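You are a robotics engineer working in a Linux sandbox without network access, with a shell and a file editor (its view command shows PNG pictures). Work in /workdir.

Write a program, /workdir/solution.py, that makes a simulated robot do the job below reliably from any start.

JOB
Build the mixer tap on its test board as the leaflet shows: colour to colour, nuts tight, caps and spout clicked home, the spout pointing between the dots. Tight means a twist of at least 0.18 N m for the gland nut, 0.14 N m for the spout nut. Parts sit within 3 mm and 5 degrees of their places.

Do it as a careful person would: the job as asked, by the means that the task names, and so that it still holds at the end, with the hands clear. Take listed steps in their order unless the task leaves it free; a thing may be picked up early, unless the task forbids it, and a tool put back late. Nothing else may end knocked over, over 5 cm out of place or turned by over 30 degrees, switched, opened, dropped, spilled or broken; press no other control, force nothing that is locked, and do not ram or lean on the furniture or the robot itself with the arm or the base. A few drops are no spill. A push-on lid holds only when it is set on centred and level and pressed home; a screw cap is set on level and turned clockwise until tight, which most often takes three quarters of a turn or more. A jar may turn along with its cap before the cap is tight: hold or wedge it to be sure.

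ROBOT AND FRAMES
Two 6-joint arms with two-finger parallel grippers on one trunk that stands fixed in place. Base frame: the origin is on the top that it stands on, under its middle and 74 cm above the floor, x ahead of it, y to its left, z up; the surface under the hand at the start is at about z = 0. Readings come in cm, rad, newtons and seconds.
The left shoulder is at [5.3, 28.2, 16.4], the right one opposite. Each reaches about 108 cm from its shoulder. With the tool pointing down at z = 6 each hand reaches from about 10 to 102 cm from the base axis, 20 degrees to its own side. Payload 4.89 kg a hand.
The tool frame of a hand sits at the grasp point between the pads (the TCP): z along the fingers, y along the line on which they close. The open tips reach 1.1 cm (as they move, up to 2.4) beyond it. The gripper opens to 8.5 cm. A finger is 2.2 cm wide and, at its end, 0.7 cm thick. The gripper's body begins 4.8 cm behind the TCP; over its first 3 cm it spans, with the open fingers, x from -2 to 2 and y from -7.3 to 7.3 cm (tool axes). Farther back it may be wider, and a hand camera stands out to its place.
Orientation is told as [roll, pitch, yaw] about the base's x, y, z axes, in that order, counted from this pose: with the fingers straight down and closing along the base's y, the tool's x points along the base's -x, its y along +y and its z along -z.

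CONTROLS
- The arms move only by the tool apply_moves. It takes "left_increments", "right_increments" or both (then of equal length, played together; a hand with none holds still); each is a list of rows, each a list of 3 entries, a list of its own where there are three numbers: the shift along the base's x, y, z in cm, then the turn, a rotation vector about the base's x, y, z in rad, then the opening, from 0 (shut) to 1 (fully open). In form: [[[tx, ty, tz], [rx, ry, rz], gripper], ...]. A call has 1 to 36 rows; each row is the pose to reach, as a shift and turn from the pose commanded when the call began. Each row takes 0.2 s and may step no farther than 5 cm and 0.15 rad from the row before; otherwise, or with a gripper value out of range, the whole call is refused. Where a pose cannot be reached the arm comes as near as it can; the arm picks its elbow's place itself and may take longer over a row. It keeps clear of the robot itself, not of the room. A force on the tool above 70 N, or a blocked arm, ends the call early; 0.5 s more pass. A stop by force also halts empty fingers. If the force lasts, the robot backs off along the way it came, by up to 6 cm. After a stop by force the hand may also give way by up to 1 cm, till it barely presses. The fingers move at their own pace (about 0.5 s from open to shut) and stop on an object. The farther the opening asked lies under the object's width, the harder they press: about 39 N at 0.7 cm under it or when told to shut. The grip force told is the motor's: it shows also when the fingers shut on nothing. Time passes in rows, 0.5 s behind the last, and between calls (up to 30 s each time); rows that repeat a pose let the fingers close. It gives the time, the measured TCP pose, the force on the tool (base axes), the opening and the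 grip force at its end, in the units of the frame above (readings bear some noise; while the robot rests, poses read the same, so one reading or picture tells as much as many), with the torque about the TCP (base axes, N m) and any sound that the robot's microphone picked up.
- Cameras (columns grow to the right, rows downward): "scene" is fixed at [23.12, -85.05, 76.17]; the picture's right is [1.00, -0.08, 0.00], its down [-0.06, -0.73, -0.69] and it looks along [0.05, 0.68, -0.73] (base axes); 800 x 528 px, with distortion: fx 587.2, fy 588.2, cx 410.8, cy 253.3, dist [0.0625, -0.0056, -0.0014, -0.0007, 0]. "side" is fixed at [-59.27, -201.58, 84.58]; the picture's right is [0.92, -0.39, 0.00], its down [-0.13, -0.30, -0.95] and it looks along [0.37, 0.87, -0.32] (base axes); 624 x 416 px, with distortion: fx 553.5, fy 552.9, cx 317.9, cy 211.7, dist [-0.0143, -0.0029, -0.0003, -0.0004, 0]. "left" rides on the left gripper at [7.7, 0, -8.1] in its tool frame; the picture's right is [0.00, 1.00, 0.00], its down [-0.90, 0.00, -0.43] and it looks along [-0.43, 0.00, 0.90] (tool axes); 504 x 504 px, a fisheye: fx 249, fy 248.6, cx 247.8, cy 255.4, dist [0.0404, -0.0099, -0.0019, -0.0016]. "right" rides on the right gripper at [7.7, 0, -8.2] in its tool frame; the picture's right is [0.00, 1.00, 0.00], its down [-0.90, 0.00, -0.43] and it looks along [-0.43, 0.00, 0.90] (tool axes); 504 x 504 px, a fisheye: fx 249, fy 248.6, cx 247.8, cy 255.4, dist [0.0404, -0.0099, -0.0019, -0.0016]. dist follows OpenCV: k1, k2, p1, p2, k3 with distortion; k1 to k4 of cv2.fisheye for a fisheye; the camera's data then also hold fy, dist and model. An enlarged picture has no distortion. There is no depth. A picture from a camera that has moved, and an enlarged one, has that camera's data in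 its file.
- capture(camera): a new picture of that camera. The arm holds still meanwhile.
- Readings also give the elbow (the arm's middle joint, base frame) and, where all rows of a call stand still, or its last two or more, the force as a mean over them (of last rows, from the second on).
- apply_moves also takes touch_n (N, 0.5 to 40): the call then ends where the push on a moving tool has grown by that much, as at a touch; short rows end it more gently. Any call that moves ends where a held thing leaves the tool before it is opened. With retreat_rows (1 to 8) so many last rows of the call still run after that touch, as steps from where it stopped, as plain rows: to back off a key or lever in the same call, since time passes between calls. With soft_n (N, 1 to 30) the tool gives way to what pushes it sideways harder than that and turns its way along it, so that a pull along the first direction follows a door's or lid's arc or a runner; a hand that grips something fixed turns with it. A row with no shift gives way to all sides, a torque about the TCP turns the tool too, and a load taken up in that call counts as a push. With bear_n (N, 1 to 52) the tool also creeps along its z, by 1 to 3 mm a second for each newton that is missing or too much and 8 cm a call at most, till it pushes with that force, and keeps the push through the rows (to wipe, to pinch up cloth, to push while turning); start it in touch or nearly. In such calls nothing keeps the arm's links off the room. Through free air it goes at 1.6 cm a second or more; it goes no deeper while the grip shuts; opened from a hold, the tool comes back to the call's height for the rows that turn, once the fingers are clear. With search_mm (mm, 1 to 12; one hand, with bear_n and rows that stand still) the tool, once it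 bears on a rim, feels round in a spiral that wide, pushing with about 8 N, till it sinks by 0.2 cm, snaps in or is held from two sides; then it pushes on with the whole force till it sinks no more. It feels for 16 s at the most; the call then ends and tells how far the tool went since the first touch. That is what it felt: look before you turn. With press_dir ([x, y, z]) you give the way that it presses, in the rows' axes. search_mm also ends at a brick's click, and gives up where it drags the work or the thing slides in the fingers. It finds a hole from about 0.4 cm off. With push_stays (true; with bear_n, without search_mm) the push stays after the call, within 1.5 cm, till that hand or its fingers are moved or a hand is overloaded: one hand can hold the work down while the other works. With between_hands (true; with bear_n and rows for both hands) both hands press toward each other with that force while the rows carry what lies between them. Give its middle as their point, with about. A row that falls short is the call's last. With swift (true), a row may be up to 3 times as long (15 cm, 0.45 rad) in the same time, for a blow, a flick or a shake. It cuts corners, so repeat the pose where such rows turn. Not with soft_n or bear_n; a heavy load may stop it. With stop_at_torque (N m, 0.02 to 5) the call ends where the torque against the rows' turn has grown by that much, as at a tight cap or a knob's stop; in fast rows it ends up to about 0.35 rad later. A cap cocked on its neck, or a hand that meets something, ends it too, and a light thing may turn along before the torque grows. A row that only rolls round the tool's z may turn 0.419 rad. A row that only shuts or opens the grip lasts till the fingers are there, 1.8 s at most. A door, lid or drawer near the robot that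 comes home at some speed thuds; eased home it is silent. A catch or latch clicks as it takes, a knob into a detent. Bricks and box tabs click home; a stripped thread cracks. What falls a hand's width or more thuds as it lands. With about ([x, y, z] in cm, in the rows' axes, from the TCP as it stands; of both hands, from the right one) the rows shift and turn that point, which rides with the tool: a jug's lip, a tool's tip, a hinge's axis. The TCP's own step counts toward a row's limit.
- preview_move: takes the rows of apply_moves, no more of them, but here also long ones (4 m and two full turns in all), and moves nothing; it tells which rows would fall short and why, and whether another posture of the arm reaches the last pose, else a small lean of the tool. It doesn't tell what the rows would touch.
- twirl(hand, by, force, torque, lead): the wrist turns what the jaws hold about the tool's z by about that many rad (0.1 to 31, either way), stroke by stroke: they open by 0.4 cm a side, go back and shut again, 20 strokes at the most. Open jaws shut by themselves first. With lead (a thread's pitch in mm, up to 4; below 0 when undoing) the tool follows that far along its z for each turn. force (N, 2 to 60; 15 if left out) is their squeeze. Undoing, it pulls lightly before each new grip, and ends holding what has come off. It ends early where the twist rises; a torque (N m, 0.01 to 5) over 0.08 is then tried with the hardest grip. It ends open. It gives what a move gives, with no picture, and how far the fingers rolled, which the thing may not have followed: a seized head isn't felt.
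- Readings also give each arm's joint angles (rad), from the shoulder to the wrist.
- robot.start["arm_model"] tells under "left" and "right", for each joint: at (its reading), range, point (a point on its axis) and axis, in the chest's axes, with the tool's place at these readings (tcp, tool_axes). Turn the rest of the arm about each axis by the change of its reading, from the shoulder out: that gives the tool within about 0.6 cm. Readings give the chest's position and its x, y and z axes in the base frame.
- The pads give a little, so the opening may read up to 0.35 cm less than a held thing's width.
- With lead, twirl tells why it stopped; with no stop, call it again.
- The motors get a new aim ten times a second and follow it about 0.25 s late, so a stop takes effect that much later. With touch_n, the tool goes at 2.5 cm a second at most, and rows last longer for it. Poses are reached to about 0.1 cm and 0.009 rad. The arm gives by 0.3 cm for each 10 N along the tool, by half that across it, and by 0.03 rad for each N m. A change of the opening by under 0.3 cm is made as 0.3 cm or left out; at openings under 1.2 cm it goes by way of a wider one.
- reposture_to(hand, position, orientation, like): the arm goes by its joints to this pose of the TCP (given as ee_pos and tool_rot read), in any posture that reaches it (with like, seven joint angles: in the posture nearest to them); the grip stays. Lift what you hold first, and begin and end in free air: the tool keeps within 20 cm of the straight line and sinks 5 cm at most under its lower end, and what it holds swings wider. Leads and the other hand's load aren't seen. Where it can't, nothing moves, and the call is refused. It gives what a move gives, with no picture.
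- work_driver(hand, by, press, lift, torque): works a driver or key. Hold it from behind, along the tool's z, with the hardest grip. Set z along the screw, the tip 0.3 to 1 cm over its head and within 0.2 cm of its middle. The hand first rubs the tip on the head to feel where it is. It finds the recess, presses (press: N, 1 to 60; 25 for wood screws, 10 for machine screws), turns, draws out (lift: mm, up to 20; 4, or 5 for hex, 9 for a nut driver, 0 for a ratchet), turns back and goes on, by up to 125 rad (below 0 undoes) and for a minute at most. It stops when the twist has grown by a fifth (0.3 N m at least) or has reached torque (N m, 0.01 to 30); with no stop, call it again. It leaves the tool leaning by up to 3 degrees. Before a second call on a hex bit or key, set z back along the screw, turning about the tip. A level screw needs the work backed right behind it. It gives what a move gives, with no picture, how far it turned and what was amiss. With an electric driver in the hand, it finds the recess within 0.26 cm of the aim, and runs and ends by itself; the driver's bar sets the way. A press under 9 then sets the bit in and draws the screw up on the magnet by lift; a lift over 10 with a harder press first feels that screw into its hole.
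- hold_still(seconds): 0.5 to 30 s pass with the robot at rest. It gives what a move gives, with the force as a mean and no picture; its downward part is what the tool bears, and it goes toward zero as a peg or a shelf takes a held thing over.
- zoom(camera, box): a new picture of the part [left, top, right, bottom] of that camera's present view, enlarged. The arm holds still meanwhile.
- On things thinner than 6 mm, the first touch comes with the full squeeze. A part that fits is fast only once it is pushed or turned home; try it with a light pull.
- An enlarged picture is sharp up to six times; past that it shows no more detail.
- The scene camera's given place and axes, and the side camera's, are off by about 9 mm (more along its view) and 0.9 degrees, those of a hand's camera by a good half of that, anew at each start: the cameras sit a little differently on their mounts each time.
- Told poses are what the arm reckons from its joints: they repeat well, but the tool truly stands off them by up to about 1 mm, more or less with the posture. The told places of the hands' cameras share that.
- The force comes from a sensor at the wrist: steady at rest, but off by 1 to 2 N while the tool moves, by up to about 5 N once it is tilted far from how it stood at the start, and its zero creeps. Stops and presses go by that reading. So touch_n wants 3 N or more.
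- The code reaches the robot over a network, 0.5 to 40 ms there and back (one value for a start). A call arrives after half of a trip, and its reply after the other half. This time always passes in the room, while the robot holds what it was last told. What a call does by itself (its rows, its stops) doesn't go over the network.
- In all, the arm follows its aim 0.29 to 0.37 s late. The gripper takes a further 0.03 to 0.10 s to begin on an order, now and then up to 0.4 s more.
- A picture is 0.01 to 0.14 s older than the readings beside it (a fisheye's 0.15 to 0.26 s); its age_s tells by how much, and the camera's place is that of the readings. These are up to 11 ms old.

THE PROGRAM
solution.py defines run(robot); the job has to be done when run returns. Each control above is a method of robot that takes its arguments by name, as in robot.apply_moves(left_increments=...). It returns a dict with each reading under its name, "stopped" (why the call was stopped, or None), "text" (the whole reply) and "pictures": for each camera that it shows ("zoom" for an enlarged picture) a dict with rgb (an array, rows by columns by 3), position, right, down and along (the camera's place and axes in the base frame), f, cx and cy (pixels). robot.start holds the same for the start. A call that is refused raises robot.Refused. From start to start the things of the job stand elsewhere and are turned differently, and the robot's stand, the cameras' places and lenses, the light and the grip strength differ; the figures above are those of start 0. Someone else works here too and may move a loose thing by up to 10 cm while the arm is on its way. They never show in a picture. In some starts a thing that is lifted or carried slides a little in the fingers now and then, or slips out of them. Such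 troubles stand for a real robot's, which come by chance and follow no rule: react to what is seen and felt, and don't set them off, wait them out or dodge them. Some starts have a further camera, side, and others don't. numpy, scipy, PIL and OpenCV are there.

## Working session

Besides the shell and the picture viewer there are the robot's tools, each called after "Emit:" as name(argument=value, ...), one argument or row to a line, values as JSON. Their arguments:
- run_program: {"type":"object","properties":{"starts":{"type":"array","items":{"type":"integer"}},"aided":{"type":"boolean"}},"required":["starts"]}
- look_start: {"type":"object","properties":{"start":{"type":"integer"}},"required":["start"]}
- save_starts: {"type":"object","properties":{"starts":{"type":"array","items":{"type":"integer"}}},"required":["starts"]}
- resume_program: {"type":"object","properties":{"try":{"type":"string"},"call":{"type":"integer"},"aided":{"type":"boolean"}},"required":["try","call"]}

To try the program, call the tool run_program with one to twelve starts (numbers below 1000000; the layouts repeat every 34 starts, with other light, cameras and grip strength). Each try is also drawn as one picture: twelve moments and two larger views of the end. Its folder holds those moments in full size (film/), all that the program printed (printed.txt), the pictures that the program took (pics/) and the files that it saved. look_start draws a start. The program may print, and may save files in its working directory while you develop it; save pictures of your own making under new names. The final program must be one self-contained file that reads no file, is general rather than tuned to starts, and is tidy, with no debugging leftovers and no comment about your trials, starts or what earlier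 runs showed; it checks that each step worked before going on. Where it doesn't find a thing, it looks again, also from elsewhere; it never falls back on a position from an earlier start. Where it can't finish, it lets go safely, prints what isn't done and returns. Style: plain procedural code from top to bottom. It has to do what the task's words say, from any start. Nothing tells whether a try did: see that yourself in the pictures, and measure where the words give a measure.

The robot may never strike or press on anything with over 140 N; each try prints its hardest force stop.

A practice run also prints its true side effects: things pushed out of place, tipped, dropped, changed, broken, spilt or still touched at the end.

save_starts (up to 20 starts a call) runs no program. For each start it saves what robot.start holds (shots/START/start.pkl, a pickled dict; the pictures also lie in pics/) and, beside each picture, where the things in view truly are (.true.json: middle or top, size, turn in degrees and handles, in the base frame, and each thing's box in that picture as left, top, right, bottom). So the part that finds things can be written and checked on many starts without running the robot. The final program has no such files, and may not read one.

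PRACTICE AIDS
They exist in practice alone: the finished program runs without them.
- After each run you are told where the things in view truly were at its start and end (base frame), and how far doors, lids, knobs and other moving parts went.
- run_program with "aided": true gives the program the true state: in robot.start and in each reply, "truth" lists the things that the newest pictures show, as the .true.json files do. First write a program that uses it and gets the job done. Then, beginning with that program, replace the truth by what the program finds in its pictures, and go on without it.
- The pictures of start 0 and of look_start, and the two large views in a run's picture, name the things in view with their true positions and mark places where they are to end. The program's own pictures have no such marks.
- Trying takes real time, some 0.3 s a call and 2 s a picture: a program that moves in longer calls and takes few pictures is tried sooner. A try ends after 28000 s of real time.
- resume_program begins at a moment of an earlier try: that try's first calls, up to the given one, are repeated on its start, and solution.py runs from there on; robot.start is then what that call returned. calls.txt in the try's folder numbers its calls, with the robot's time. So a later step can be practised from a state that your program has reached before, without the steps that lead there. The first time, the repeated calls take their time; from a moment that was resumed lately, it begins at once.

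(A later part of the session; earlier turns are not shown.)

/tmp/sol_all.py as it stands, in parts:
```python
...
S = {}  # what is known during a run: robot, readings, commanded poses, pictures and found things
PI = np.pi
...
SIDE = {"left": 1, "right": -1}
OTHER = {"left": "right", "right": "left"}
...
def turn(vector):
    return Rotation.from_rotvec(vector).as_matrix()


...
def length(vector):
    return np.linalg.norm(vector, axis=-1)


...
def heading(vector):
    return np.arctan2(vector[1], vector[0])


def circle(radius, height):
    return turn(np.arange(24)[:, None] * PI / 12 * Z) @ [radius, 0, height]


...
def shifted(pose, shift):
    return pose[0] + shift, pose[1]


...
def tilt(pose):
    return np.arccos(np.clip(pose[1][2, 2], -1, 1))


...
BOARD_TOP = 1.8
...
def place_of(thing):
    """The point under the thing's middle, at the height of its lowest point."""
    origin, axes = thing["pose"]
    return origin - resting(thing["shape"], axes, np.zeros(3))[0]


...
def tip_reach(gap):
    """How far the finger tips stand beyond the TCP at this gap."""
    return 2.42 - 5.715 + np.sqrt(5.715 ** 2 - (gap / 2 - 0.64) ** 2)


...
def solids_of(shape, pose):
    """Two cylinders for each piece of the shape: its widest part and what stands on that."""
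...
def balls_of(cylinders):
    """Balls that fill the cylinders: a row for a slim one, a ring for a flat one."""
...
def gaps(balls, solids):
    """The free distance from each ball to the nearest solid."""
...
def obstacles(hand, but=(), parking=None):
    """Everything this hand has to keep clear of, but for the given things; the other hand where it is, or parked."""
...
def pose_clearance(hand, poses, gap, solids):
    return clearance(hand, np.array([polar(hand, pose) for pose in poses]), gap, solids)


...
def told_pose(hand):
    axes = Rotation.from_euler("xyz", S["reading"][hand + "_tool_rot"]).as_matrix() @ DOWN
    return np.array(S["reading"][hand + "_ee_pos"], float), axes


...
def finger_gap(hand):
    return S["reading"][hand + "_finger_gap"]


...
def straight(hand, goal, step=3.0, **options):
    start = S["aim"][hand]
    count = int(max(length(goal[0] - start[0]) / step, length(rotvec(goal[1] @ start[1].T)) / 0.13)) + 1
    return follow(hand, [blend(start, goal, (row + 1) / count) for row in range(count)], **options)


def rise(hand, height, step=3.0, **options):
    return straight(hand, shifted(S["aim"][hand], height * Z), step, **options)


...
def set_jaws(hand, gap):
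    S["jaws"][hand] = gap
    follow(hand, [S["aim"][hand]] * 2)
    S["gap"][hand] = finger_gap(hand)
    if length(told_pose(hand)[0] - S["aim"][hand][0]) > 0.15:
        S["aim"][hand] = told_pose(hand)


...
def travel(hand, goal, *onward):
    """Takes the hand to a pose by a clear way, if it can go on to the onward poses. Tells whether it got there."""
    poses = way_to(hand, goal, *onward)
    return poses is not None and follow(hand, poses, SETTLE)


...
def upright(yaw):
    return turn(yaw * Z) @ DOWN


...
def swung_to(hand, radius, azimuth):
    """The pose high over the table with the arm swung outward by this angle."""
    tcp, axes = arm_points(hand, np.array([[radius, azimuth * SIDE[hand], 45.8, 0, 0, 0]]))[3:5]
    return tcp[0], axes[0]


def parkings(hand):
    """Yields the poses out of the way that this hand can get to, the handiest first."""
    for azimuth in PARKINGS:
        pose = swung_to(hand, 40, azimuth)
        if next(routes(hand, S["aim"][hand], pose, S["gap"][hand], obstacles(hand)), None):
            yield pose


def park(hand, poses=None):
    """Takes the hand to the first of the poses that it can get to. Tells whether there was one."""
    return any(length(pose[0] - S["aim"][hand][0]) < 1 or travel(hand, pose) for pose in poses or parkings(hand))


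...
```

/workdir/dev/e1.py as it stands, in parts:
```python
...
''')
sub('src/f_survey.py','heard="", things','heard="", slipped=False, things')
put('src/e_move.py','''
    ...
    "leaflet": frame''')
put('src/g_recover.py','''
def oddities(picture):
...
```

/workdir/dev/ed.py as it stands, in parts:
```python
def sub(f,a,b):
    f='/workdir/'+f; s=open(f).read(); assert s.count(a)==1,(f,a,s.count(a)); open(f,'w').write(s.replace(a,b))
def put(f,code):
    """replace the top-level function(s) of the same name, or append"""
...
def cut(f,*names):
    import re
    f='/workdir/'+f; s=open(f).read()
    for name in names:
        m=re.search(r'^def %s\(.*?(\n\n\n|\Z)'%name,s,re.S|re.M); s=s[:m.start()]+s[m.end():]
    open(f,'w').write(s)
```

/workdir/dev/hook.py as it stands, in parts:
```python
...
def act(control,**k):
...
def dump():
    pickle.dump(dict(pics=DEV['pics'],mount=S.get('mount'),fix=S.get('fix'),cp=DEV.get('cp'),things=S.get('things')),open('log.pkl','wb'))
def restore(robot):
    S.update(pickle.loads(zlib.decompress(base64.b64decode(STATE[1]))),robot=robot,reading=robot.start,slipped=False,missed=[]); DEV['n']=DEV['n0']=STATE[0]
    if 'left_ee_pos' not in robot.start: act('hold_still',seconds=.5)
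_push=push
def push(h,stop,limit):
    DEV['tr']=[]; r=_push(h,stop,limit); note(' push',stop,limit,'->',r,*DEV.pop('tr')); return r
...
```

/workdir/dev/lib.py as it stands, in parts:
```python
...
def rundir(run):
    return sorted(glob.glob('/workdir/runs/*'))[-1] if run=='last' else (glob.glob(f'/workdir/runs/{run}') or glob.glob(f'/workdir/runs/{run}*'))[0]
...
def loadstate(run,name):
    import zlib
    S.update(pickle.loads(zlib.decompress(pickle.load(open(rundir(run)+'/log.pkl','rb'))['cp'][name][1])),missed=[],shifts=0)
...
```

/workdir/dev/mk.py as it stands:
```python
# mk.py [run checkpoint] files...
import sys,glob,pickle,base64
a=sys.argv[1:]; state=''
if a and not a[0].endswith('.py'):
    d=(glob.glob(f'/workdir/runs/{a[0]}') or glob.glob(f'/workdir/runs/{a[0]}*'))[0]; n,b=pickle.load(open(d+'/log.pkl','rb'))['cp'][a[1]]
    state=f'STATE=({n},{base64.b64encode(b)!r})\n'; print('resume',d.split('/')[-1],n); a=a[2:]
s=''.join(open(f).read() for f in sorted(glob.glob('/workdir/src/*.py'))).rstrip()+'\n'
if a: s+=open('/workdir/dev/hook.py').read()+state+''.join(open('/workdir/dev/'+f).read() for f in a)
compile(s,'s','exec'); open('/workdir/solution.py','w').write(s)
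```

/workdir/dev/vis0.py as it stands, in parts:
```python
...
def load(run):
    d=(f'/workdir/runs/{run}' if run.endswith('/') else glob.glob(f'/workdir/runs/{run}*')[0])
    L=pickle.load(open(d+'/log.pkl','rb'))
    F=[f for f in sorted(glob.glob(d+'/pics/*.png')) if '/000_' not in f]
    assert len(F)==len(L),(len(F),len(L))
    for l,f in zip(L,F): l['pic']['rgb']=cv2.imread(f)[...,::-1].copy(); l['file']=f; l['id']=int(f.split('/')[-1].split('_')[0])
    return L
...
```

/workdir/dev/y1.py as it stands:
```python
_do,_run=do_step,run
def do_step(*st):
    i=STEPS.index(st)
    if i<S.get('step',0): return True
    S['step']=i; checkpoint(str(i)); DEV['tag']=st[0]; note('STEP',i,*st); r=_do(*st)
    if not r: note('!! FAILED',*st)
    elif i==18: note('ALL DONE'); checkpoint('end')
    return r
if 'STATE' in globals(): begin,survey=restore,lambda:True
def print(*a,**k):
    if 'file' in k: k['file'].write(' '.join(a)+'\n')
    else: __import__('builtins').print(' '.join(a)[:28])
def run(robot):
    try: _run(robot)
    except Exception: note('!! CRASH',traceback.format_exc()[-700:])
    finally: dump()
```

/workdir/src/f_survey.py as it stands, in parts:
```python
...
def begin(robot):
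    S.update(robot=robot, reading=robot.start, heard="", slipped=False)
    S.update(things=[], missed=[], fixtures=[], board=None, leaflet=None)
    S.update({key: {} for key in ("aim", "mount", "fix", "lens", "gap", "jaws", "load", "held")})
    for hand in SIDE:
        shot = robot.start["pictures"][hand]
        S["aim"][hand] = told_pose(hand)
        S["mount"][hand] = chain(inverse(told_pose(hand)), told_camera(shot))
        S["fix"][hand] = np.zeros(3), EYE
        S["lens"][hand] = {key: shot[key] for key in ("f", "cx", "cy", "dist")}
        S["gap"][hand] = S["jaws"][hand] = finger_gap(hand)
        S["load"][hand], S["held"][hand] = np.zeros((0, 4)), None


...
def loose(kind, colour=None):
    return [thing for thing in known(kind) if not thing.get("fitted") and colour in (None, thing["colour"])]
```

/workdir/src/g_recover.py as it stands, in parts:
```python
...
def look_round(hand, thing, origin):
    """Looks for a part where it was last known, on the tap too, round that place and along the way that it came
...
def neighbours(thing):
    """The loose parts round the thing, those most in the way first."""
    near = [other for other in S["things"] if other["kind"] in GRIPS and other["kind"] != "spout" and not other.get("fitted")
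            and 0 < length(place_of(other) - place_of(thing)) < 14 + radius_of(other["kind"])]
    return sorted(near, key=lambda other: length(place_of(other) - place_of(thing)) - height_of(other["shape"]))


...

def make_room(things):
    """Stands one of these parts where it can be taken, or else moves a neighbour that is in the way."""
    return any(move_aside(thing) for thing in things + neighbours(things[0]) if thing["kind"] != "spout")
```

```bash
cd /workdir/dev; cat lib.py t24.py t26.py; echo ----; cat t27.py; echo ----; cat t28.py; cat ed.py; cat lg.sh tr.sh st.sh inj.sh; ls -la t2[5-8].py
```

```text
import glob,sys,pickle,time,json
sys.path.insert(0,'/workdir/dev')
src=''.join(open(f).read() for f in sorted(glob.glob('/workdir/src/*.py')))
open('/tmp/sol_all.py','w').write(src)
exec(compile(src,'/tmp/sol_all.py','exec'))
np.set_printoptions(suppress=True,precision=3,linewidth=200)
from mont import mont
def overlay(pic,items,text='',k=1):
    im=cv2.resize(pic['rgb'][...,::-1],None,fx=k,fy=k,interpolation=cv2.INTER_CUBIC)
    for shape,pose in items:
        P,T=outline(shape,pose,pic,.12)
        if len(P):
            for u in drawn(pic,pose,P,T)[0]: cv2.circle(im,tuple(((u+.5)*k-.5).round().astype(int).tolist()),1 if k>1 else 0,(255,0,255),-1)
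    cv2.putText(im,text,(4,20),0,.6,(0,255,0),2)
    return im
def rundir(run):
    return sorted(glob.glob('/workdir/runs/*'))[-1] if run=='last' else (glob.glob(f'/workdir/runs/{run}') or glob.glob(f'/workdir/runs/{run}*'))[0]
def loadrun(run):
    d=rundir(run); D=pickle.load(open(d+'/log.pkl','rb'))
    F=sorted([f for f in glob.glob(d+'/pics/*_zoom.png') if '/000_' not in f],key=lambda f:int(f.split('/')[-1].split('_')[0]))
    F=F[-len(D['pics']):]
    class Lazy(dict):
        def __missing__(s,k):
            if k!='rgb': raise KeyError(k)
            s[k]=cv2.imread(s['file'])[...,::-1].copy(); return s[k]
    D['pics']=[Lazy(p,file=f,edges={}) for p,f in zip(D['pics'],F)]
    S['mount']=D['mount']; S['fix']=D.get('fix')
    return D
def loadstate(run,name):
    import zlib
    S.update(pickle.loads(zlib.decompress(pickle.load(open(rundir(run)+'/log.pkl','rb'))['cp'][name][1])),missed=[],shifts=0)
def parked(h,az=2.4):
    p=arm_points(h,np.array([[44,az*SIDE[h],44,0,0,0]])); return p[3][0],p[4][0]
def profile(V,c,rs,zs,n=12,z0=0):
    from scipy.ndimage import maximum_filter
    a=np.linspace(0,2*PI,72,endpoint=False); R,Zz,A=np.meshgrid(rs,zs,a,indexing='ij'); out=[]
    for p in V:
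        uv=project(p,np.stack([c[0]+R*np.cos(A),c[1]+R*np.sin(A),Zz+z0],-1)); t=unit(np.roll(uv,1,2)-np.roll(uv,-1,2))
        f=sample(edge_field(p['rgb'],1.),uv.reshape(-1,72,2)).reshape(*R.shape,3)
        out.append(np.maximum((-f[...,0]*(t[...,0]**2-t[...,1]**2)-f[...,1]*2*t[...,0]*t[...,1])/(f[...,2]+60),0).mean(-1))
    m=np.mean(out,0); pk=sorted(np.argwhere(m==maximum_filter(m,5)),key=lambda k:-m[tuple(k)])[:n]
    return ' '.join(f'(r{rs[i]:.2f} z{zs[j]:.2f} {m[i,j]:.2f})' for i,j in pk)
from lib import *
def setup(run,index):
    loadstate(run,'0'); kind,side,colour=STEPS[index]
    for h in SIDE: S['aim'][h]=swung_to(h,40,2.4)
    used={e for e,_,_ in STEPS[:index]}-{kind}
    S['things']=[t for t in S['things'] if t['kind'] not in used]+[{"kind": e, "shape": SHAPES[e], "pose": planned_seat(e, s), "fitted": True} for e,s,_ in STEPS[:index]]
    return loose(kind,colour),planned_seat(kind,side)
def why(h,pose,gap,sol):
    P=polar(h,pose); u,f,t=arm_balls(h,P[None],gap); out=[]
    for n,B,so in(('u',u[0],without_base(h,sol)),('f',f[0],sol),('t',t[0],sol)):
        G=np.array([gaps(B,[s]) for s in so]); i,j=np.unravel_index(G.argmin(),G.shape)
        if G.min()<.5: out.append(f'{n}{j} {so[i][:3].round(1)} {G.min():.1f}')
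    return P.round(2),clearance(h,P[None],gap,sol).round(1),out
if __name__=='__main__':
  T,seat=setup('052_start19',18); t=T[0]
  for h in SIDE:
    g=grasp_pose(t,0); hold=chain(inverse(g),t['pose'])
    print(h,why(h,g,3.6,obstacles(h,[t])),why(h,tool_for(seat,hold,8.6),3.6,obstacles(h,on_axis(seat))))
  T,seat=setup('041_start7',15); print(seat[0],[(t['pose'][0],heading(t['pose'][1][:,0])) for t in T])
  for t in T:
    print(len(list(islice(plans([t],seat),1))),[ (h,len(o),sorted({w[1] for _,w in o})) for h in SIDE for o in [grasp_options(h,t,None)]])
  loadstate('041_start7','0'); print([ (h,len(o),sorted({w[1] for _,w in o})) for t in loose('cross lever') for h in SIDE for o in [grasp_options(h,t,swung_to(OTHER[h],40,2.4))]])
from t24 import *
for run,kind in (('056_start40','cartridge'),('056_start50','mixer body'),('056_start64','union seal')):
    D=loadrun(run); loadstate(run,'0'); S['things']=D['things']
    for h in SIDE: S['aim'][h]=swung_to(h,40,2.4)
    t=max(loose(kind),key=lambda t:tilt(t['pose'])); print(run,t['pose'][0],t['pose'][1][:,2],place_of(t))
    G=side_grasps(t,PI/2,0) if kind!='union seal' else [(0,grasp_pose(t,y,l),0) for y in np.arange(8)*PI/4 for l in (-.5,.5)]
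    print(len(G)); G.sort(key=lambda g:-max(pose_clearance(h,[g[1]],WAISTS[kind][0]+1.2,obstacles(h,[t]))[0] for h in SIDE))
    for m,g,a in G[:3]:
      for h in SIDE: print(' ',h,round(m,2),g[0],g[1][:,2],why(h,g,WAISTS[kind][0]+1.2,obstacles(h,[t]))[1:])
----
from lib import *
for d in sorted(glob.glob('/workdir/runs/05[245]_*/pics')):
    r=d.split('/')[-2]; D=loadrun(r); n0=D['cp']['0'][0]
    st=[t for t in D['things'] if t['kind']=='stand'][0]['pose'][0]; o=[]
    for p in D['pics']:
        if p['half']==15 and p['call']<n0:
            f=p['at']-12*Z; shape=SHAPES['spout']
            poses = [spin_match(shape, (f+.3*Z + shift, EYE), p) for shift in [0, *circle(0.56, 0)[::6]]]
            pose, fit = max((slide_match(shape, pose, p, .8) for pose in poses), key=lambda match: match[1])
            o.append('%s%d:%.2f(d%.0f n%d)'%('T' if length(f-st)<2 else 'f',p['i'],fit,length((camera(p)[0]-f)[:2]),len(outline(shape,pose,p)[0])))
    print(r,st[:2].round(),*o)
----
from lib import *
import lib
D=loadrun('055_start44'); loadstate('055_start44','4')
for i in (87,88):
    p=D['pics'][i]; lib.look=lambda *a:p; S['aim']['right']=p['tool']
    t=dict(kind='mixer body',shape=SHAPES['mixer body'],hold=(np.r_[0,0,5.28],upright(PI)))
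    t0=time.time(); h,f=hold_seen('right',t); print(h[0],np.degrees(rotvec(h[1]@t['hold'][1].T)),f,time.time()-t0)
cv2.imwrite('../pics/m.jpg',overlay(p,[(t['shape'],chain(p['tool'],h))],k=2)[300:900,400:850])
def sub(f,a,b):
    f='/workdir/'+f; s=open(f).read(); assert s.count(a)==1,(f,a,s.count(a)); open(f,'w').write(s.replace(a,b))
def put(f,code):
    """replace the top-level function(s) of the same name, or append"""
    import re
    f='/workdir/'+f; s=open(f).read()
    for block in re.split(r'\n\n\n(?=def )',code.strip('\n')):
        name=re.match(r'def (\w+)',block)[1]
        m=re.search(r'^def %s\(.*?(?=\n\n\n|\Z)'%name,s,re.S|re.M)
        s=s[:m.start()]+block+s[m.end():] if m else s.rstrip('\n')+'\n\n\n'+block+'\n\n\n'
    open(f,'w').write(s)
def cut(f,*names):
    import re
    f='/workdir/'+f; s=open(f).read()
    for name in names:
        m=re.search(r'^def %s\(.*?(\n\n\n|\Z)'%name,s,re.S|re.M); s=s[:m.start()]+s[m.end():]
    open(f,'w').write(s)
# lg.sh run [width] [lines] : short log
grep -v -e CHECKP -e ' True$' -e 'pick True' -e measured_seat -e "{'stopped': 'touch'}" -e '  preview' -e 'no travel' /workdir/runs/$1*/log.txt | cut -c1-${2:-150} | head -${3:-40}
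# tr.sh run : troubles
for d in $(ls -d /workdir/runs/$1_* | sort -V); do echo "== $(basename $d) $(grep CHECKP $d/log.txt | tail -1 | cut -d' ' -f4-)"; awk '/ STEP /{s=$4} /!!/{print "  s" s, $0}' $d/log.txt | grep -v 'deliver False' | cut -c1-${2:-130} | head -${3:-6}; done
# st.sh run step [width] [lines]
awk -v s=$2 '/ STEP /{on=($4==s)} on' /workdir/runs/$(echo $1 | sed 's,/,_start,')*/log.txt | grep -v -e CHECKP -e "{'stopped': 'touch'" -e "{'stops so far'" -e measured_seat -e preview -e ' STEP ' -e ' True$' -e 'pick True'| cut -c1-${3:-150} | head -${4:-14}
# inj.sh batch : one line per injected drop
for d in $(ls -d /workdir/runs/$1_* | sort -V); do echo "== $(basename $d)"; awk '/ STEP /{if(o)print o; o=""; s=$4} /INJECTED/{o="  s" s " " $6 " z" $NF} o&&/ look_round /{t="up"; if($4=="None")t="None"; for(i=4;i<=NF;i++) if($i~/^tilt/)t=$i; o=o " >" substr($4,1,5) ":" t} o&&/carry_over/{o=o " C"} o&&/!! (pick|set_on|seated|still|press|tight|FAILED|search|lift)/{o=o " !" $4} o&&/ search True/{o=o " search"} END{if(o)print o}' $d/log.txt | cut -c1-${2:-200}; done
-rw-r--r-- 1 agent agent 795 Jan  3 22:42 t25.py
-rw-r--r-- 1 agent agent 729 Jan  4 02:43 t26.py
-rw-r--r-- 1 agent agent 720 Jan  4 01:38 t27.py
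-rw-r--r-- 1 agent agent 474 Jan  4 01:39 t28.py
```

```bash
cd /workdir/dev; cat > /tmp/e.py <<'EOF'
from ed import *
cut('src/g_recover.py','make_room')
put('src/g_recover.py','''
def pushes_of(hand, thing, parking):
    """Yields the ways to push the part toward more room with the shut fingers: the tool poses at start and end."""
    floor, own = place_of(thing)[2], solids_of(thing["shape"], thing["pose"])
    solids = obstacles(hand, [thing], parking)

    def room(shift):
        return gaps(balls_of(own) + np.r_[shift, 3], [one for one in solids if one[2] > floor]).min()

    ways = [way for way in circle(4, 0) if room(way) - 0.6 > room(0 * way) < room(way / 3) + 0.1]
    for lean, way in product((0, 0.5, 0.9), sorted(ways, key=room, reverse=True)):
        for height, piece, yaw in product((0.3, BOARD_TOP + 0.15), own, np.arange(4) * PI / 2):
            axes = upright(heading(way) + yaw) @ turn(lean * Y)
            tcp = np.r_[piece[:2], floor + height + 1.1 * np.sin(lean)] - tip_reach(0) * axes[:, 2]
            line = [(tcp + share * way, axes) for share in np.arange(-3, 1.5, 0.125)]
            free = pose_clearance(hand, line[:26], 0, own)
            if free[0] > 0.4 and free.min() < -0.15:
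                line = line[np.argmax(free < 0.4) - 1:][:10]
                if pose_clearance(hand, line + [shifted(pose, 6 * Z) for pose in line[::9]], 0, solids).min() > 0.1:
                    yield line[0], line[-1]


def nudge(thing):
    """Pushes a part away from what it lies against. Tells whether there was a way."""
    for hand in sorted(SIDE, key=lambda hand: length(S["aim"][hand][0] - place_of(thing))):
        for parking in parkings(OTHER[hand]):
            for start, end in islice(pushes_of(hand, thing, parking), 6):
                set_jaws(hand, 0)
                if park(OTHER[hand], [parking]) and travel(hand, shifted(start, 6 * Z), start, end):
                    if straight(hand, start, 0.4, touch_n=5):
                        straight(hand, end, 0.3, touch_n=10)
                    rise(hand, 6, 1.0)
                    look_round(hand, thing, place_of(thing))
                    return True
    return False


def make_room(things):
    """Brings one of these parts to where it can be taken, or else moves a neighbour that is in the way."""
    movable = [thing for thing in things if thing["kind"] != "spout"]
    near = neighbours(things[0])
    return any(map(move_aside, movable)) or any(map(nudge, movable)) or any(map(move_aside, near))
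''')
sub('src/f_survey.py','heard="", slipped=False)','heard="", slipped=False, shifts=0)')
EOF
python /tmp/e.py 2>&1 || (cp /tmp/e.py e_tmp.py; python e_tmp.py)
cat > t29.py <<'EOF'
from t24 import *
for run,kind in (('056_start40','cartridge'),('056_start50','mixer body'),('056_start64','union seal')):
    D=pickle.load(open(rundir(run)+'/log.pkl','rb')); loadstate(run,'0'); S['things']=D['things']
    for h in SIDE: S['aim'][h]=swung_to(h,40,2.4)
    t=max(loose(kind),key=lambda t:tilt(t['pose'])); print(run,t['pose'][0],t['pose'][1][:,2],place_of(t),S['board'][0],list(D['cp'])[-3:])
    for h in SIDE:
        t0=time.time(); P=list(islice(pushes_of(h,t,swung_to(OTHER[h],40,2.4)),3))
        print(' ',h,round(time.time()-t0,1),[(a[0].round(1),(b[0]-a[0]).round(1),a[1][:,2].round(1)) for a,b in P])
EOF
python t29.py; for r in 40 50 64; do tail -3 ../runs/056_start$r/log.txt | cut -c1-120; tail -1 ../runs/056_start$r/calls.txt | cut -c1-100; done; ls ../runs/056_start64
```

```text
Traceback (most recent call last):
  File "/tmp/e.py", line 1, in <module>
    from ed import *
ModuleNotFoundError: No module named 'ed'
056_start40 [38.604 14.076  1.061] [0.015 0.981 0.191] [38.657 17.511  0.   ] [31.472  9.982  0.   ] ['3', '4', '5']
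  left 0.2 [(array([36.3, 19.6,  4.3]), array([ 4.3, -1.2,  0. ]), array([ 0.,  0., -1.])), (array([36.1, 15.5,  4.3]), array([4.5, 0. , 0. ]), array([ 0.,  0., -1.])), (array([36.1, 15.5,  4.3]), array([4.5, 0. , 0. ]), array([ 0.,  0., -1.]))]
  right 0.2 [(array([36.3, 19.6,  4.3]), array([ 4.3, -1.2,  0. ]), array([ 0.,  0., -1.])), (array([36.3, 19.6,  4.3]), array([ 4.3, -1.2,  0. ]), array([ 0.,  0., -1.])), (array([36.1, 15.5,  4.3]), array([4.5, 0. , 0. ]), array([ 0.,  0., -1.]))]
056_start50 [39.074  4.51   5.495] [-0.965  0.262 -0.034] [36.093  5.319  1.8  ] [31.494 -5.008  0.   ] ['2', '3', '4']
  left 0.0 [(array([28.6, -1.7,  4.5]), array([4.5, 0. , 0. ]), array([ 0.,  0., -1.])), (array([24.6, -1.7,  4.5]), array([4.5, 0. , 0. ]), array([ 0.,  0., -1.])), (array([28.6, -1.7,  4.5]), array([4.5, 0. , 0. ]), array([ 0.,  0., -1.]))]
  right 0.0 [(array([28.6, -1.7,  4.5]), array([4.5, 0. , 0. ]), array([ 0.,  0., -1.])), (array([24.6, -1.7,  4.5]), array([4.5, 0. , 0. ]), array([ 0.,  0., -1.])), (array([28.6, -1.7,  4.5]), array([4.5, 0. , 0. ]), array([ 0.,  0., -1.]))]
056_start64 [ 13.721 -36.935   0.   ] [0. 0. 1.] [ 13.721 -36.935   0.   ] [ 16.484 -20.038   0.   ] ['n683', 'n716', 'n757']
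  left 2.4 []
  right 1.9 []
[690 p179] choose None
[690 p179] !! make_room False
[690 p179] !! FAILED cartridge 1 red
694 1307.4 s apply_moves
[725 p165] look_round gnut(48.0,6.0 0.77)
[725 p165] make_room True
[725 p165] !! FAILED mixer body 0 None
730 1441.2 s apply_moves
[760 p206] choose None
[760 p206] !! make_room False
[760 p206] !! FAILED union seal -1 None
765 1547.3 s apply_moves
calls.txt
film
film.png
log.pkl
log.txt
pics
printed.txt
solution.py
```

```bash
cd /workdir/dev; cat > e_tmp.py <<'EOF'
from ed import *
sub('src/g_recover.py','''            if free[0] > 0.4 and free.min() < -0.15:
                line = line[np.argmax(free < 0.4) - 1:][:10]
''','''            first = np.argmax(free < 0.4)
            if first and free[first:first + 4].min() < -0.15:
                line = line[first - 1:first + 9]
''')
EOF
python e_tmp.py; python t29.py | cut -c1-250; sh st.sh 056/64 3 140 30; cat show.py
```

```text
056_start40 [38.604 14.076  1.061] [0.015 0.981 0.191] [38.657 17.511  0.   ] [31.472  9.982  0.   ] ['3', '4', '5']
  left 0.2 [(array([36.3, 19.6,  4.3]), array([ 4.3, -1.2,  0. ]), array([ 0.,  0., -1.])), (array([36.1, 15.5,  4.3]), array([4.5, 0. , 0. ]), array([ 0.,  0., -1.])), (array([36.1, 15.5,  4.3]), array([4.5, 0. , 0. ]), array([ 0.,  0., -1.]))]
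  right 0.2 [(array([36.3, 19.6,  4.3]), array([ 4.3, -1.2,  0. ]), array([ 0.,  0., -1.])), (array([36.3, 19.6,  4.3]), array([ 4.3, -1.2,  0. ]), array([ 0.,  0., -1.])), (array([36.1, 15.5,  4.3]), array([4.5, 0. , 0. ]), array([ 0.,  0., -1.]))]
056_start50 [39.074  4.51   5.495] [-0.965  0.262 -0.034] [36.093  5.319  1.8  ] [31.494 -5.008  0.   ] ['2', '3', '4']
  left 0.0 [(array([28.6, -1.7,  4.5]), array([4.5, 0. , 0. ]), array([ 0.,  0., -1.])), (array([24.6, -1.7,  4.5]), array([4.5, 0. , 0. ]), array([ 0.,  0., -1.])), (array([28.6, -1.7,  4.5]), array([4.5, 0. , 0. ]), array([ 0.,  0., -1.]))]
  right 0.0 [(array([28.6, -1.7,  4.5]), array([4.5, 0. , 0. ]), array([ 0.,  0., -1.])), (array([24.6, -1.7,  4.5]), array([4.5, 0. , 0. ]), array([ 0.,  0., -1.])), (array([28.6, -1.7,  4.5]), array([4.5, 0. , 0. ]), array([ 0.,  0., -1.]))]
056_start64 [ 13.721 -36.935   0.   ] [0. 0. 1.] [ 13.721 -36.935   0.   ] [ 16.484 -20.038   0.   ] ['n683', 'n716', 'n757']
  left 2.4 []
  right 1.8 []
[599 p176] choose (useal(25.8,-50.5 0.83) left (4.12 -0.30 0 0) ([0.00 0.00 0.00] <150.0 0.0 0.0>))
[613 p179] measure (([25.76 -50.39 0.11] <0.0 0.0 0.0>) 0.58)
[617 p180] hold_seen (([-0.13 0.00 3.01] d<-122.6 -9.4 -14.4>) 0.43) nominal ([0.13 0.00 2.83] d<-122.6 -9.4 -14.4>) g 2.23 1.40
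[621 p180] !! INJECTED union seal [16.46 -27.54 7.88]
[623 p180] put_back None
[623 p180] !! deliver False
[630 p182]   no travel left ([13.42 -36.94 13.36] d<-63.8 -0.0 0.1>)
[633 p183] examine None [16.46 -27.54 7.88] 5.00 (6.65 0.50)
[643 p186]   no travel left ([22.36 -41.69 20.47] d<15.4 -0.0 -0.0>)
[646 p187] examine useal(13.7,-36.9 0.70) [13.71 -36.95 0.00] 0.00 (15.67 0.70)
[646 p187] look_round useal(13.7,-36.9 0.70)
[646 p187] choose None
[657 p187] !! l apply [24.98 -33.15 21.42] F [-0.20 -0.30 0.50] g 3.31 {'left hand out of reach, approached as far as the arm can': 'row 19 
[657 p187]   no travel left ([25.25 -33.69 5.71] d<-110.8 0.0 0.0>)
[657 p187] carry_over None left cross lever ([25.25 -33.69 2.71] d<-110.8 0.0 0.0>) ([40.00 30.00 2.66] d<-0.0 0.0 0.0>)
[670 p191] examine cleve(25.3,-33.8 y69 0.74) [25.26 -33.82 0.05] 0.00 (19.63 0.74)
[670 p191] look_round cleve(25.3,-33.8 y69 0.74)
[670 p191] choose None
[683 p192] !! l apply [39.99 30.03 11.13] F [-0.40 -0.40 1.60] g 1.13 {'stopped': 'the held thing left the tool'}
[683 p192]   no travel left ([40.00 30.00 4.66] d<0.0 0.0 0.0>)
[685 p192] put_back None
[685 p192] carry_over None left cross lever ([25.27 -33.79 2.66] d<-110.8 0.0 0.0>) ([40.00 30.00 2.66] d<0.0 0.0 0.0>)
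[698 p196] examine cleve(39.9,30.0 y-0 0.74) [39.89 30.01 0.05] 0.00 (19.18 0.74)
[698 p196] look_round cleve(39.9,30.0 y-0 0.74)
[698 p196] choose None
[716 p197] !! r apply [26.23 -32.90 11.69] F [1.70 -1.30 1.10] g 0.00 {'stopped': 'the held thing left the tool'}
[716 p197]   no travel right ([29.36 -39.28 4.98] d<-37.5 28.6 -0.0>)
[718 p197] put_back None
[718 p197] carry_over None right spout ring ([4.67 -25.46 2.98] d<112.5 28.6 -0.0>) ([29.36 -39.28 2.98] d<-37.5 28.6 -0.0>)
[731 p201] examine sring(23.4,-29.9 0.87) [23.39 -29.87 0.00] 0.00 (28.06 0.87)
# show.py cols width run: ids... run: ids...   (id, a-b, suffix r = raw)
from lib import *
ims=[]
for a in sys.argv[3:]:
    if a.endswith(':'): name=a[:-1]; D=loadrun(name.replace('/','_start')); continue
    raw=a.endswith('r'); a=a.rstrip('r'); r=[int(x) for x in a.split('-')]
    for i in range(r[0],min(r[-1]+1,len(D['pics']))):
        p=D['pics'][i]; f=p['fits'][-1:]
        ims.append(overlay(p,[] if raw else [x[:2] for x in f],f"{name} p{i} [{p['call']}] {p['tag']} "+(f'{f[0][2]:.2f}' if f else '')))
mont(ims,'/workdir/pics/m.jpg',int(sys.argv[1]),int(sys.argv[2]))
```

```bash
cd /workdir/dev; python show.py 4 400 056/64: 184-187; grep -h "out of reach" ../runs/05[2-6]*/log.txt | cut -c1-330 | head -5;  grep -c "out of reach" ../runs/05[2-6]*/log.txt | grep -v ':0' | tr '\n' ' '
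```

```text
[555 p117] !! r apply [22.21 -31.90 4.76] F [0.00 -0.90 0.90] g 3.53 {'right hand out of reach, approached as far as the arm can': "row 8 (row 8: the arm would meet the robot's body; short by 0.4 cm and 0.0 rad)"}
[841 p176] !! r apply [41.67 -35.25 3.50] F [-0.20 0.40 -1.10] g 5.84 {'right hand out of reach, approached as far as the arm can': "row 2 (row 2: the arm would meet the robot's body; short by 1.0 cm and 0.0 rad)"}
[1060 p216] !! r apply [41.98 -42.61 4.31] F [-1.50 3.00 -0.20] g 4.52 {'right hand out of reach, approached as far as the arm can': "row 5 (row 5: the arm would meet the robot's body; short by 0.4 cm and 0.0 rad)"}
[1601 p277] !! r apply [28.06 35.98 20.66] F [1.00 2.50 -0.10] g 3.99 {'right hand out of reach, approached as far as the arm can': 'row 8 (row 8: the arm would meet the other arm; short by 2.0 cm and 0.0 rad)'}
[610 p134] !! r apply [29.86 34.26 24.00] F [0.20 -0.10 -0.70] g 4.01 {'right hand out of reach, approached as far as the arm can': 'row 17 (row 17: the arm would meet the other arm; short by 1.2 cm and 0.0 rad)'}
../runs/052_start26/log.txt:1 ../runs/052_start29/log.txt:2 ../runs/055_start40/log.txt:1 ../runs/056_start46/log.txt:1 ../runs/056_start64/log.txt:1 
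```

View /workdir/pics/m.jpg

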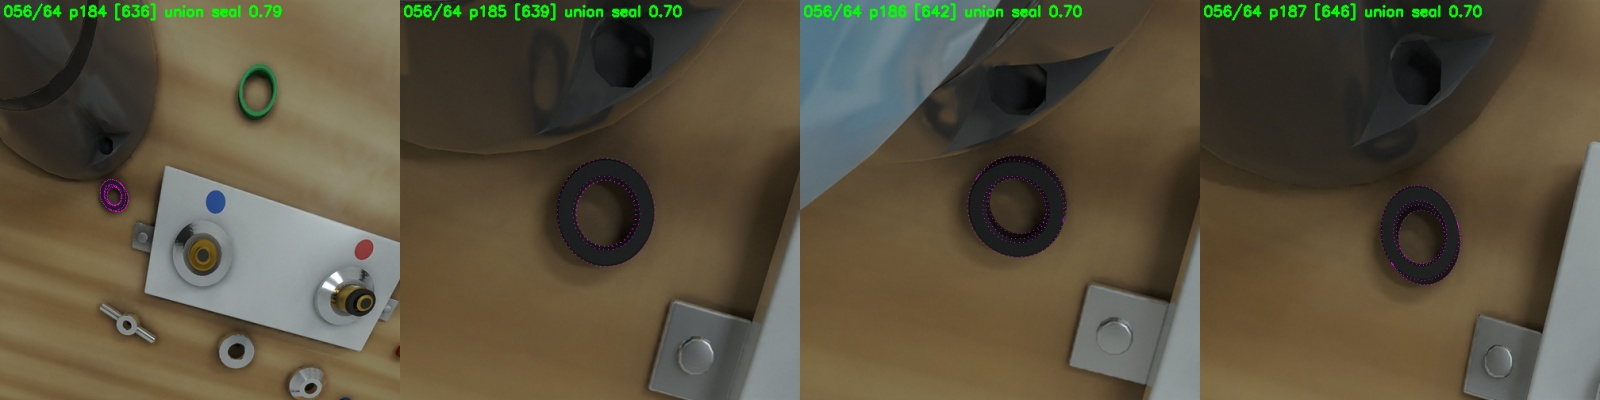

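```bash
cd /workdir/dev; cat > lastcp.py <<'EOF'
# lastcp.py run step call : adds checkpoint 'last' (state of that step, final things)
import sys,pickle,zlib
f=f'/workdir/runs/{sys.argv[1]}/log.pkl'; D=pickle.load(open(f,'rb'))
s=pickle.loads(zlib.decompress(D['cp'][sys.argv[2]][1])); s['things']=D['things']; s['reaim']=True
D['cp']['last']=(int(sys.argv[3]),zlib.compress(pickle.dumps(s))); pickle.dump(D,open('/tmp/log.pkl','wb'))
import os,shutil; os.makedirs(f'/workdir/runs/L{sys.argv[1]}',exist_ok=True); shutil.copy('/tmp/log.pkl',f'/workdir/runs/L{sys.argv[1]}/log.pkl')
EOF
python - <<'EOF'
from ed import *
sub('dev/hook.py',"act('hold_still',seconds=.5)\n","act('hold_still',seconds=.5)\n    for h in SIDE if S.pop('reaim',0) else (): S['aim'][h]=told_pose(h); S['gap'][h]=S['jaws'][h]=finger_gap(h)\n")
EOF
python lastcp.py 056_start40 5 694; python lastcp.py 056_start50 4 730; cat y2.py y5.py; python mk.py L056_start40 last y1.py y5.py
```

```text
_do2=do_step
def do_step(*st):
    DEV.setdefault('s0',S.get('step',0))
    return STEPS.index(st)<DEV['s0']+2 and _do2(*st)
_do2=do_step
def do_step(*st):
    DEV.setdefault('s0',S.get('step',0))
    return STEPS.index(st)<DEV['s0']+1 and _do2(*st)
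def search(*a): return False
resume L056_start40 694
```

Emit:
resume_program(
  try="056_start40",
  call=694,
)

```text
start 40: the program ran to its end; ended at 1630 s after 189 calls; force stops 0; side effects: none; picture: runs/057_start40/film.png
truly, at the start (base frame, cm): mixer body middle [20.9, 26.5, 3.1], turned 70.0 degrees; wall rose middle [36.3, -21.6, 0.8], turned -161.0 degrees; union seal middle [45.7, -29.2, 0.4], turned 38.0 degrees; red cartridge middle [34.8, -38.4, 3.5], turned 156.0 degrees; valve cover middle [33.2, 47.6, 1.0], turned 160.0 degrees; wall rose middle [24.2, -23.5, 0.8], turned -129.0 degrees; union seal middle [44.1, -10.2, 0.4], turned -35.0 degrees; blue cartridge middle [22.2, -33.9, 3.5], turned -75.0 degrees; valve cover middle [38.9, 5.7, 1.0], turned -77.0 degrees; cross lever middle [46.7, -20.4, 0.9], turned -106.0 degrees; spout bush middle [23.7, -4.5, 1.6], turned 0.0 degrees; spout ring middle [32.2, -32.6, 0.4], turned 23.0 degrees; gland nut middle [38.1, 27.0, 0.7], turned -118.0 degrees; red index cap middle [46.9, 36.5, 0.6], turned 136.0 degrees; gland nut middle [31.4, 38.4, 0.7], turned -121.0 degrees; blue index cap middle [38.6, 16.4, 0.6], turned 111.0 degrees
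truly, at the end (base frame, cm): mixer body middle [31.5, 9.9, 6.7], turned -90.0 degrees; wall rose middle [31.5, 17.5, 2.6], turned -111.0 degrees; union seal middle [31.5, 2.5, 5.4], turned 160.0 degrees; red cartridge middle [31.5, 17.4, 10.5], turned -53.0 degrees; valve cover middle [33.2, 47.6, 1.0], turned 160.0 degrees; cross lever middle [5.1, -20.7, 0.9], turned 101.0 degrees; wall rose middle [31.5, 2.5, 2.6], turned -44.0 degrees; union seal middle [31.5, 17.5, 5.4], turned -4.0 degrees; blue cartridge middle [22.2, -33.9, 3.5], turned -75.0 degrees; valve cover middle [30.0, -18.1, 1.0], turned 136.0 degrees; cross lever middle [46.7, -20.4, 0.9], turned -106.0 degrees; spout bush middle [23.7, -4.5, 1.6], turned 0.0 degrees; spout ring middle [32.2, -32.6, 0.4], turned 23.0 degrees; gland nut middle [10.1, 18.0, 0.7], turned -149.0 degrees; red index cap middle [46.9, 36.5, 0.6], turned 136.0 degrees; gland nut middle [31.4, 38.4, 0.7], turned -121.0 degrees
Not fitted: cartridge, gland
```

```bash
cd /workdir/dev; sh lg.sh 057 150 30;  python mk.py L056_start50 last y1.py y5.py
```

```text
[694 p-1] STEP 5 cartridge 1 red
[694 p-1] choose None
[715 p3] examine None [38.35 19.66 1.00] 0.00 (-5.35 0.22)
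[724 p6] examine r.ccart(42.8,12.9 tilt89 0.66) [42.74 12.72 1.00] 0.00 (14.61 0.66)
[727 p7] look_round r.ccart(42.8,12.9 tilt89 0.66)
[727 p7] choose None
[743 p8] carry_over None left cartridge ([43.51 16.09 2.49] d<77.3 51.3 0.0>) ([16.00 -12.68 3.27] d<-90.0 -37.5 0.0>)
[757 p12] examine r.ccart(16.0,-14.1 0.78) [16.08 -14.06 0.00] 0.00 (19.36 0.78)
[757 p12] look_round r.ccart(16.0,-14.1 0.78)
[759 p12] choose (r.ccart(16.0,-14.1 0.78) left (5.11 0 0 0) ([0.00 0.00 0.00] <-45.0 0.0 0.0>))
[770 p15] measure (([16.02 -14.07 0.02] <175.7 0.0 0.0>) 0.72)
[774 p16] hold_seen (([-0.20 0.00 7.47] d<116.8 -1.4 2.8>) 0.61) nominal ([0.00 0.00 6.96] d<116.8 0.0 0.0>) g 0.80 47.10
[778 p17] hold_seen (([-0.09 0.00 7.18] d<116.8 -0.3 0.6>) 0.56) nominal ([0.00 0.00 6.96] d<116.8 0.0 0.0>) g 0.80 47.00
[778 p17] still_held True ([0.14 0.00 6.69] d<116.8 1.1 -2.2>)
[784 p17]  push 16.11 10 -> 0.30 16.46:2 16.45:9 16.44:13 16.41:0
[790 p17]  push 16.11 10 -> 0.33 16.47:5 16.44:13 16.44:1
[796 p17]  push 16.11 10 -> 0.29 16.42:5 16.41:13 16.40:0
[802 p17]  push 16.11 10 -> 0.27 16.42:6 16.39:12 16.38:-0
[808 p17]  push 16.11 10 -> 0.26 16.40:6 16.37:13 16.37:1
[814 p17]  push 16.11 10 -> 0.28 16.40:6 16.39:13 16.39:0
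[820 p17]  push 16.11 10 -> 0.27 16.40:5 16.38:13 16.38:0
[826 p17]  push 16.11 10 -> 0.27 16.41:5 16.38:10 16.38:3
[832 p17]  push 16.11 10 -> 0.24 16.40:6 16.36:13 16.35:1
[838 p17]  push 16.11 10 -> 0.23 16.36:5 16.33:11 16.34:0
[844 p17]  push 16.11 10 -> 0.13 16.34:5 16.25:11 16.24:2
[857 p17]  push 13.68 20 -> 0.40 16.24:7 16.18:12 15.93:13 15.93:18 15.71:20 15.48:20 15.25:20 14.97:20 14.75:20 14.56:21 14.26:22 14.08:22 14.08:0
[872 p17]  push 16.38 45 -> 0.04 16.46:6 16.46:14 16.45:19 16.41:26 16.41:32 16.40:38 16.40:45 16.40:50 16.42:4
[879 p19] measure (([31.58 17.38 7.02] <-134.9 0.0 0.0>) 0.57)
resume L056_start50 730
```

Emit:
resume_program(
  try="056_start50",
  call=730,
)

```text
start 50: the program ran to its end; ended at 2385 s after 232 calls; force stops 0; side effects: none; picture: runs/058_start50/film.png
truly, at the start (base frame, cm): mixer body middle [35.3, 50.8, 3.1], turned 173.0 degrees; wall rose middle [18.4, -41.7, 0.8], turned -67.0 degrees; union seal middle [22.6, -31.2, 0.4], turned -71.0 degrees; red cartridge middle [19.2, -4.8, 3.5], turned 63.0 degrees; valve cover middle [48.6, 26.1, 1.0], turned -120.0 degrees; cross lever middle [35.4, -45.0, 0.9], turned -161.0 degrees; wall rose middle [38.9, -28.1, 0.8], turned 150.0 degrees; union seal middle [43.8, -41.1, 0.4], turned -150.0 degrees; blue cartridge middle [19.0, -15.9, 3.5], turned 170.0 degrees; valve cover middle [46.9, -3.9, 1.0], turned -171.0 degrees; cross lever middle [23.2, -21.7, 0.9], turned -161.0 degrees; spout bush middle [50.0, -39.4, 1.6], turned -120.0 degrees; spout ring middle [44.6, -20.2, 0.4], turned 136.0 degrees; gland nut middle [19.7, 11.2, 0.7], turned -153.0 degrees; red index cap middle [34.2, 25.1, 0.6], turned -98.0 degrees; gland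 nut middle [46.4, 9.1, 0.7], turned -129.0 degrees
truly, at the end (base frame, cm): mixer body middle [36.6, 5.6, 3.7], turned -111.0 degrees; wall rose middle [31.5, 2.4, 2.6], turned 69.0 degrees; union seal middle [31.5, 2.5, 5.4], turned -42.0 degrees; red cartridge middle [19.2, -4.8, 3.5], turned 63.0 degrees; valve cover middle [48.6, 26.1, 1.0], turned -120.0 degrees; cross lever middle [35.4, -45.0, 0.9], turned -161.0 degrees; wall rose middle [31.5, -12.5, 2.6], turned -175.0 degrees; union seal middle [31.6, -12.5, 5.4], turned -102.0 degrees; blue cartridge middle [19.0, -15.9, 3.5], turned 170.0 degrees; valve cover middle [39.6, 0.8, 1.0], turned -169.0 degrees; cross lever middle [23.2, -21.7, 0.9], turned -161.0 degrees; spout bush middle [50.0, -39.4, 1.6], turned -120.0 degrees; spout ring middle [44.6, -20.2, 0.4], turned 136.0 degrees; gland nut middle [19.7, 11.2, 0.7], turned -153.0 degrees; red index cap middle [34.2, 25.1, 0.6], turned -98.0 degrees; gland nut middle [48.0, 6.0, 0.7], turned -51.0 degrees
Not fitted: mixer body, cart
```

```bash
cd /workdir/dev; grep -v -e CHECK -e preview ../runs/058*/log.txt | cut -c1-150 | head -24; python show.py 4 400 058/50: 0 3 057/40: 16-17
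```

```text
[730 p-1] STEP 4 mixer body 0 None
[730 p-1] out_of_reach ()
[730 p-1] choose None
[752 p3] examine None [40.25 1.15 1.00] 0.00 (-9.81 0.26)
[761 p6] examine mbody(39.6,6.3 y-81 tilt94 0.52) [33.75 6.41 2.80] 0.00 (18.46 0.52)
[764 p7] look_round mbody(39.6,6.3 y-81 tilt94 0.52)
[764 p7] make_room True
[764 p7] choose None
[783 p11] examine None [38.99 11.50 1.00] 0.00 (-3.82 0.32)
[792 p14] examine None [35.49 4.20 2.80] 0.00 (-11.97 0.21)
[801 p17] examine None [35.84 -0.48 2.80] 0.00 (-6.27 0.30)
[810 p20] examine mbody(39.5,4.6 y-112 tilt94 0.49) [30.42 -1.69 2.80] 0.00 (14.49 0.49)
[813 p21] look_round mbody(39.5,4.6 y-112 tilt94 0.49)
[813 p21] make_room True
[813 p21] choose None
[819 p22]   l apply [35.04 7.07 6.93] F [0.50 -0.70 2.20] g 4.40 {'stopped': 'touch'}
[820 p22] carry_over None left mixer body ([34.40 6.79 4.68] d<-24.2 10.7 -12.8>) ([19.93 25.19 3.10] d<-30.0 15.0 0.0>)
[833 p26] examine None [35.94 4.19 2.80] 0.00 (-10.43 0.26)
[842 p29] examine None [39.01 11.61 1.00] 0.00 (2.30 0.37)
[851 p32] examine None [34.04 6.15 2.80] 0.00 (1.10 0.36)
[860 p35] examine None [35.57 -0.68 2.80] 0.00 (-11.00 0.26)
[878 p41] examine None [40.88 11.84 1.00] 0.00 (0.56 0.35)
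[887 p44] examine None [38.41 0.94 1.00] 0.00 (-9.42 0.26)
[896 p47] examine None [38.28 13.12 1.00] 0.00 (1.95 0.37)
```

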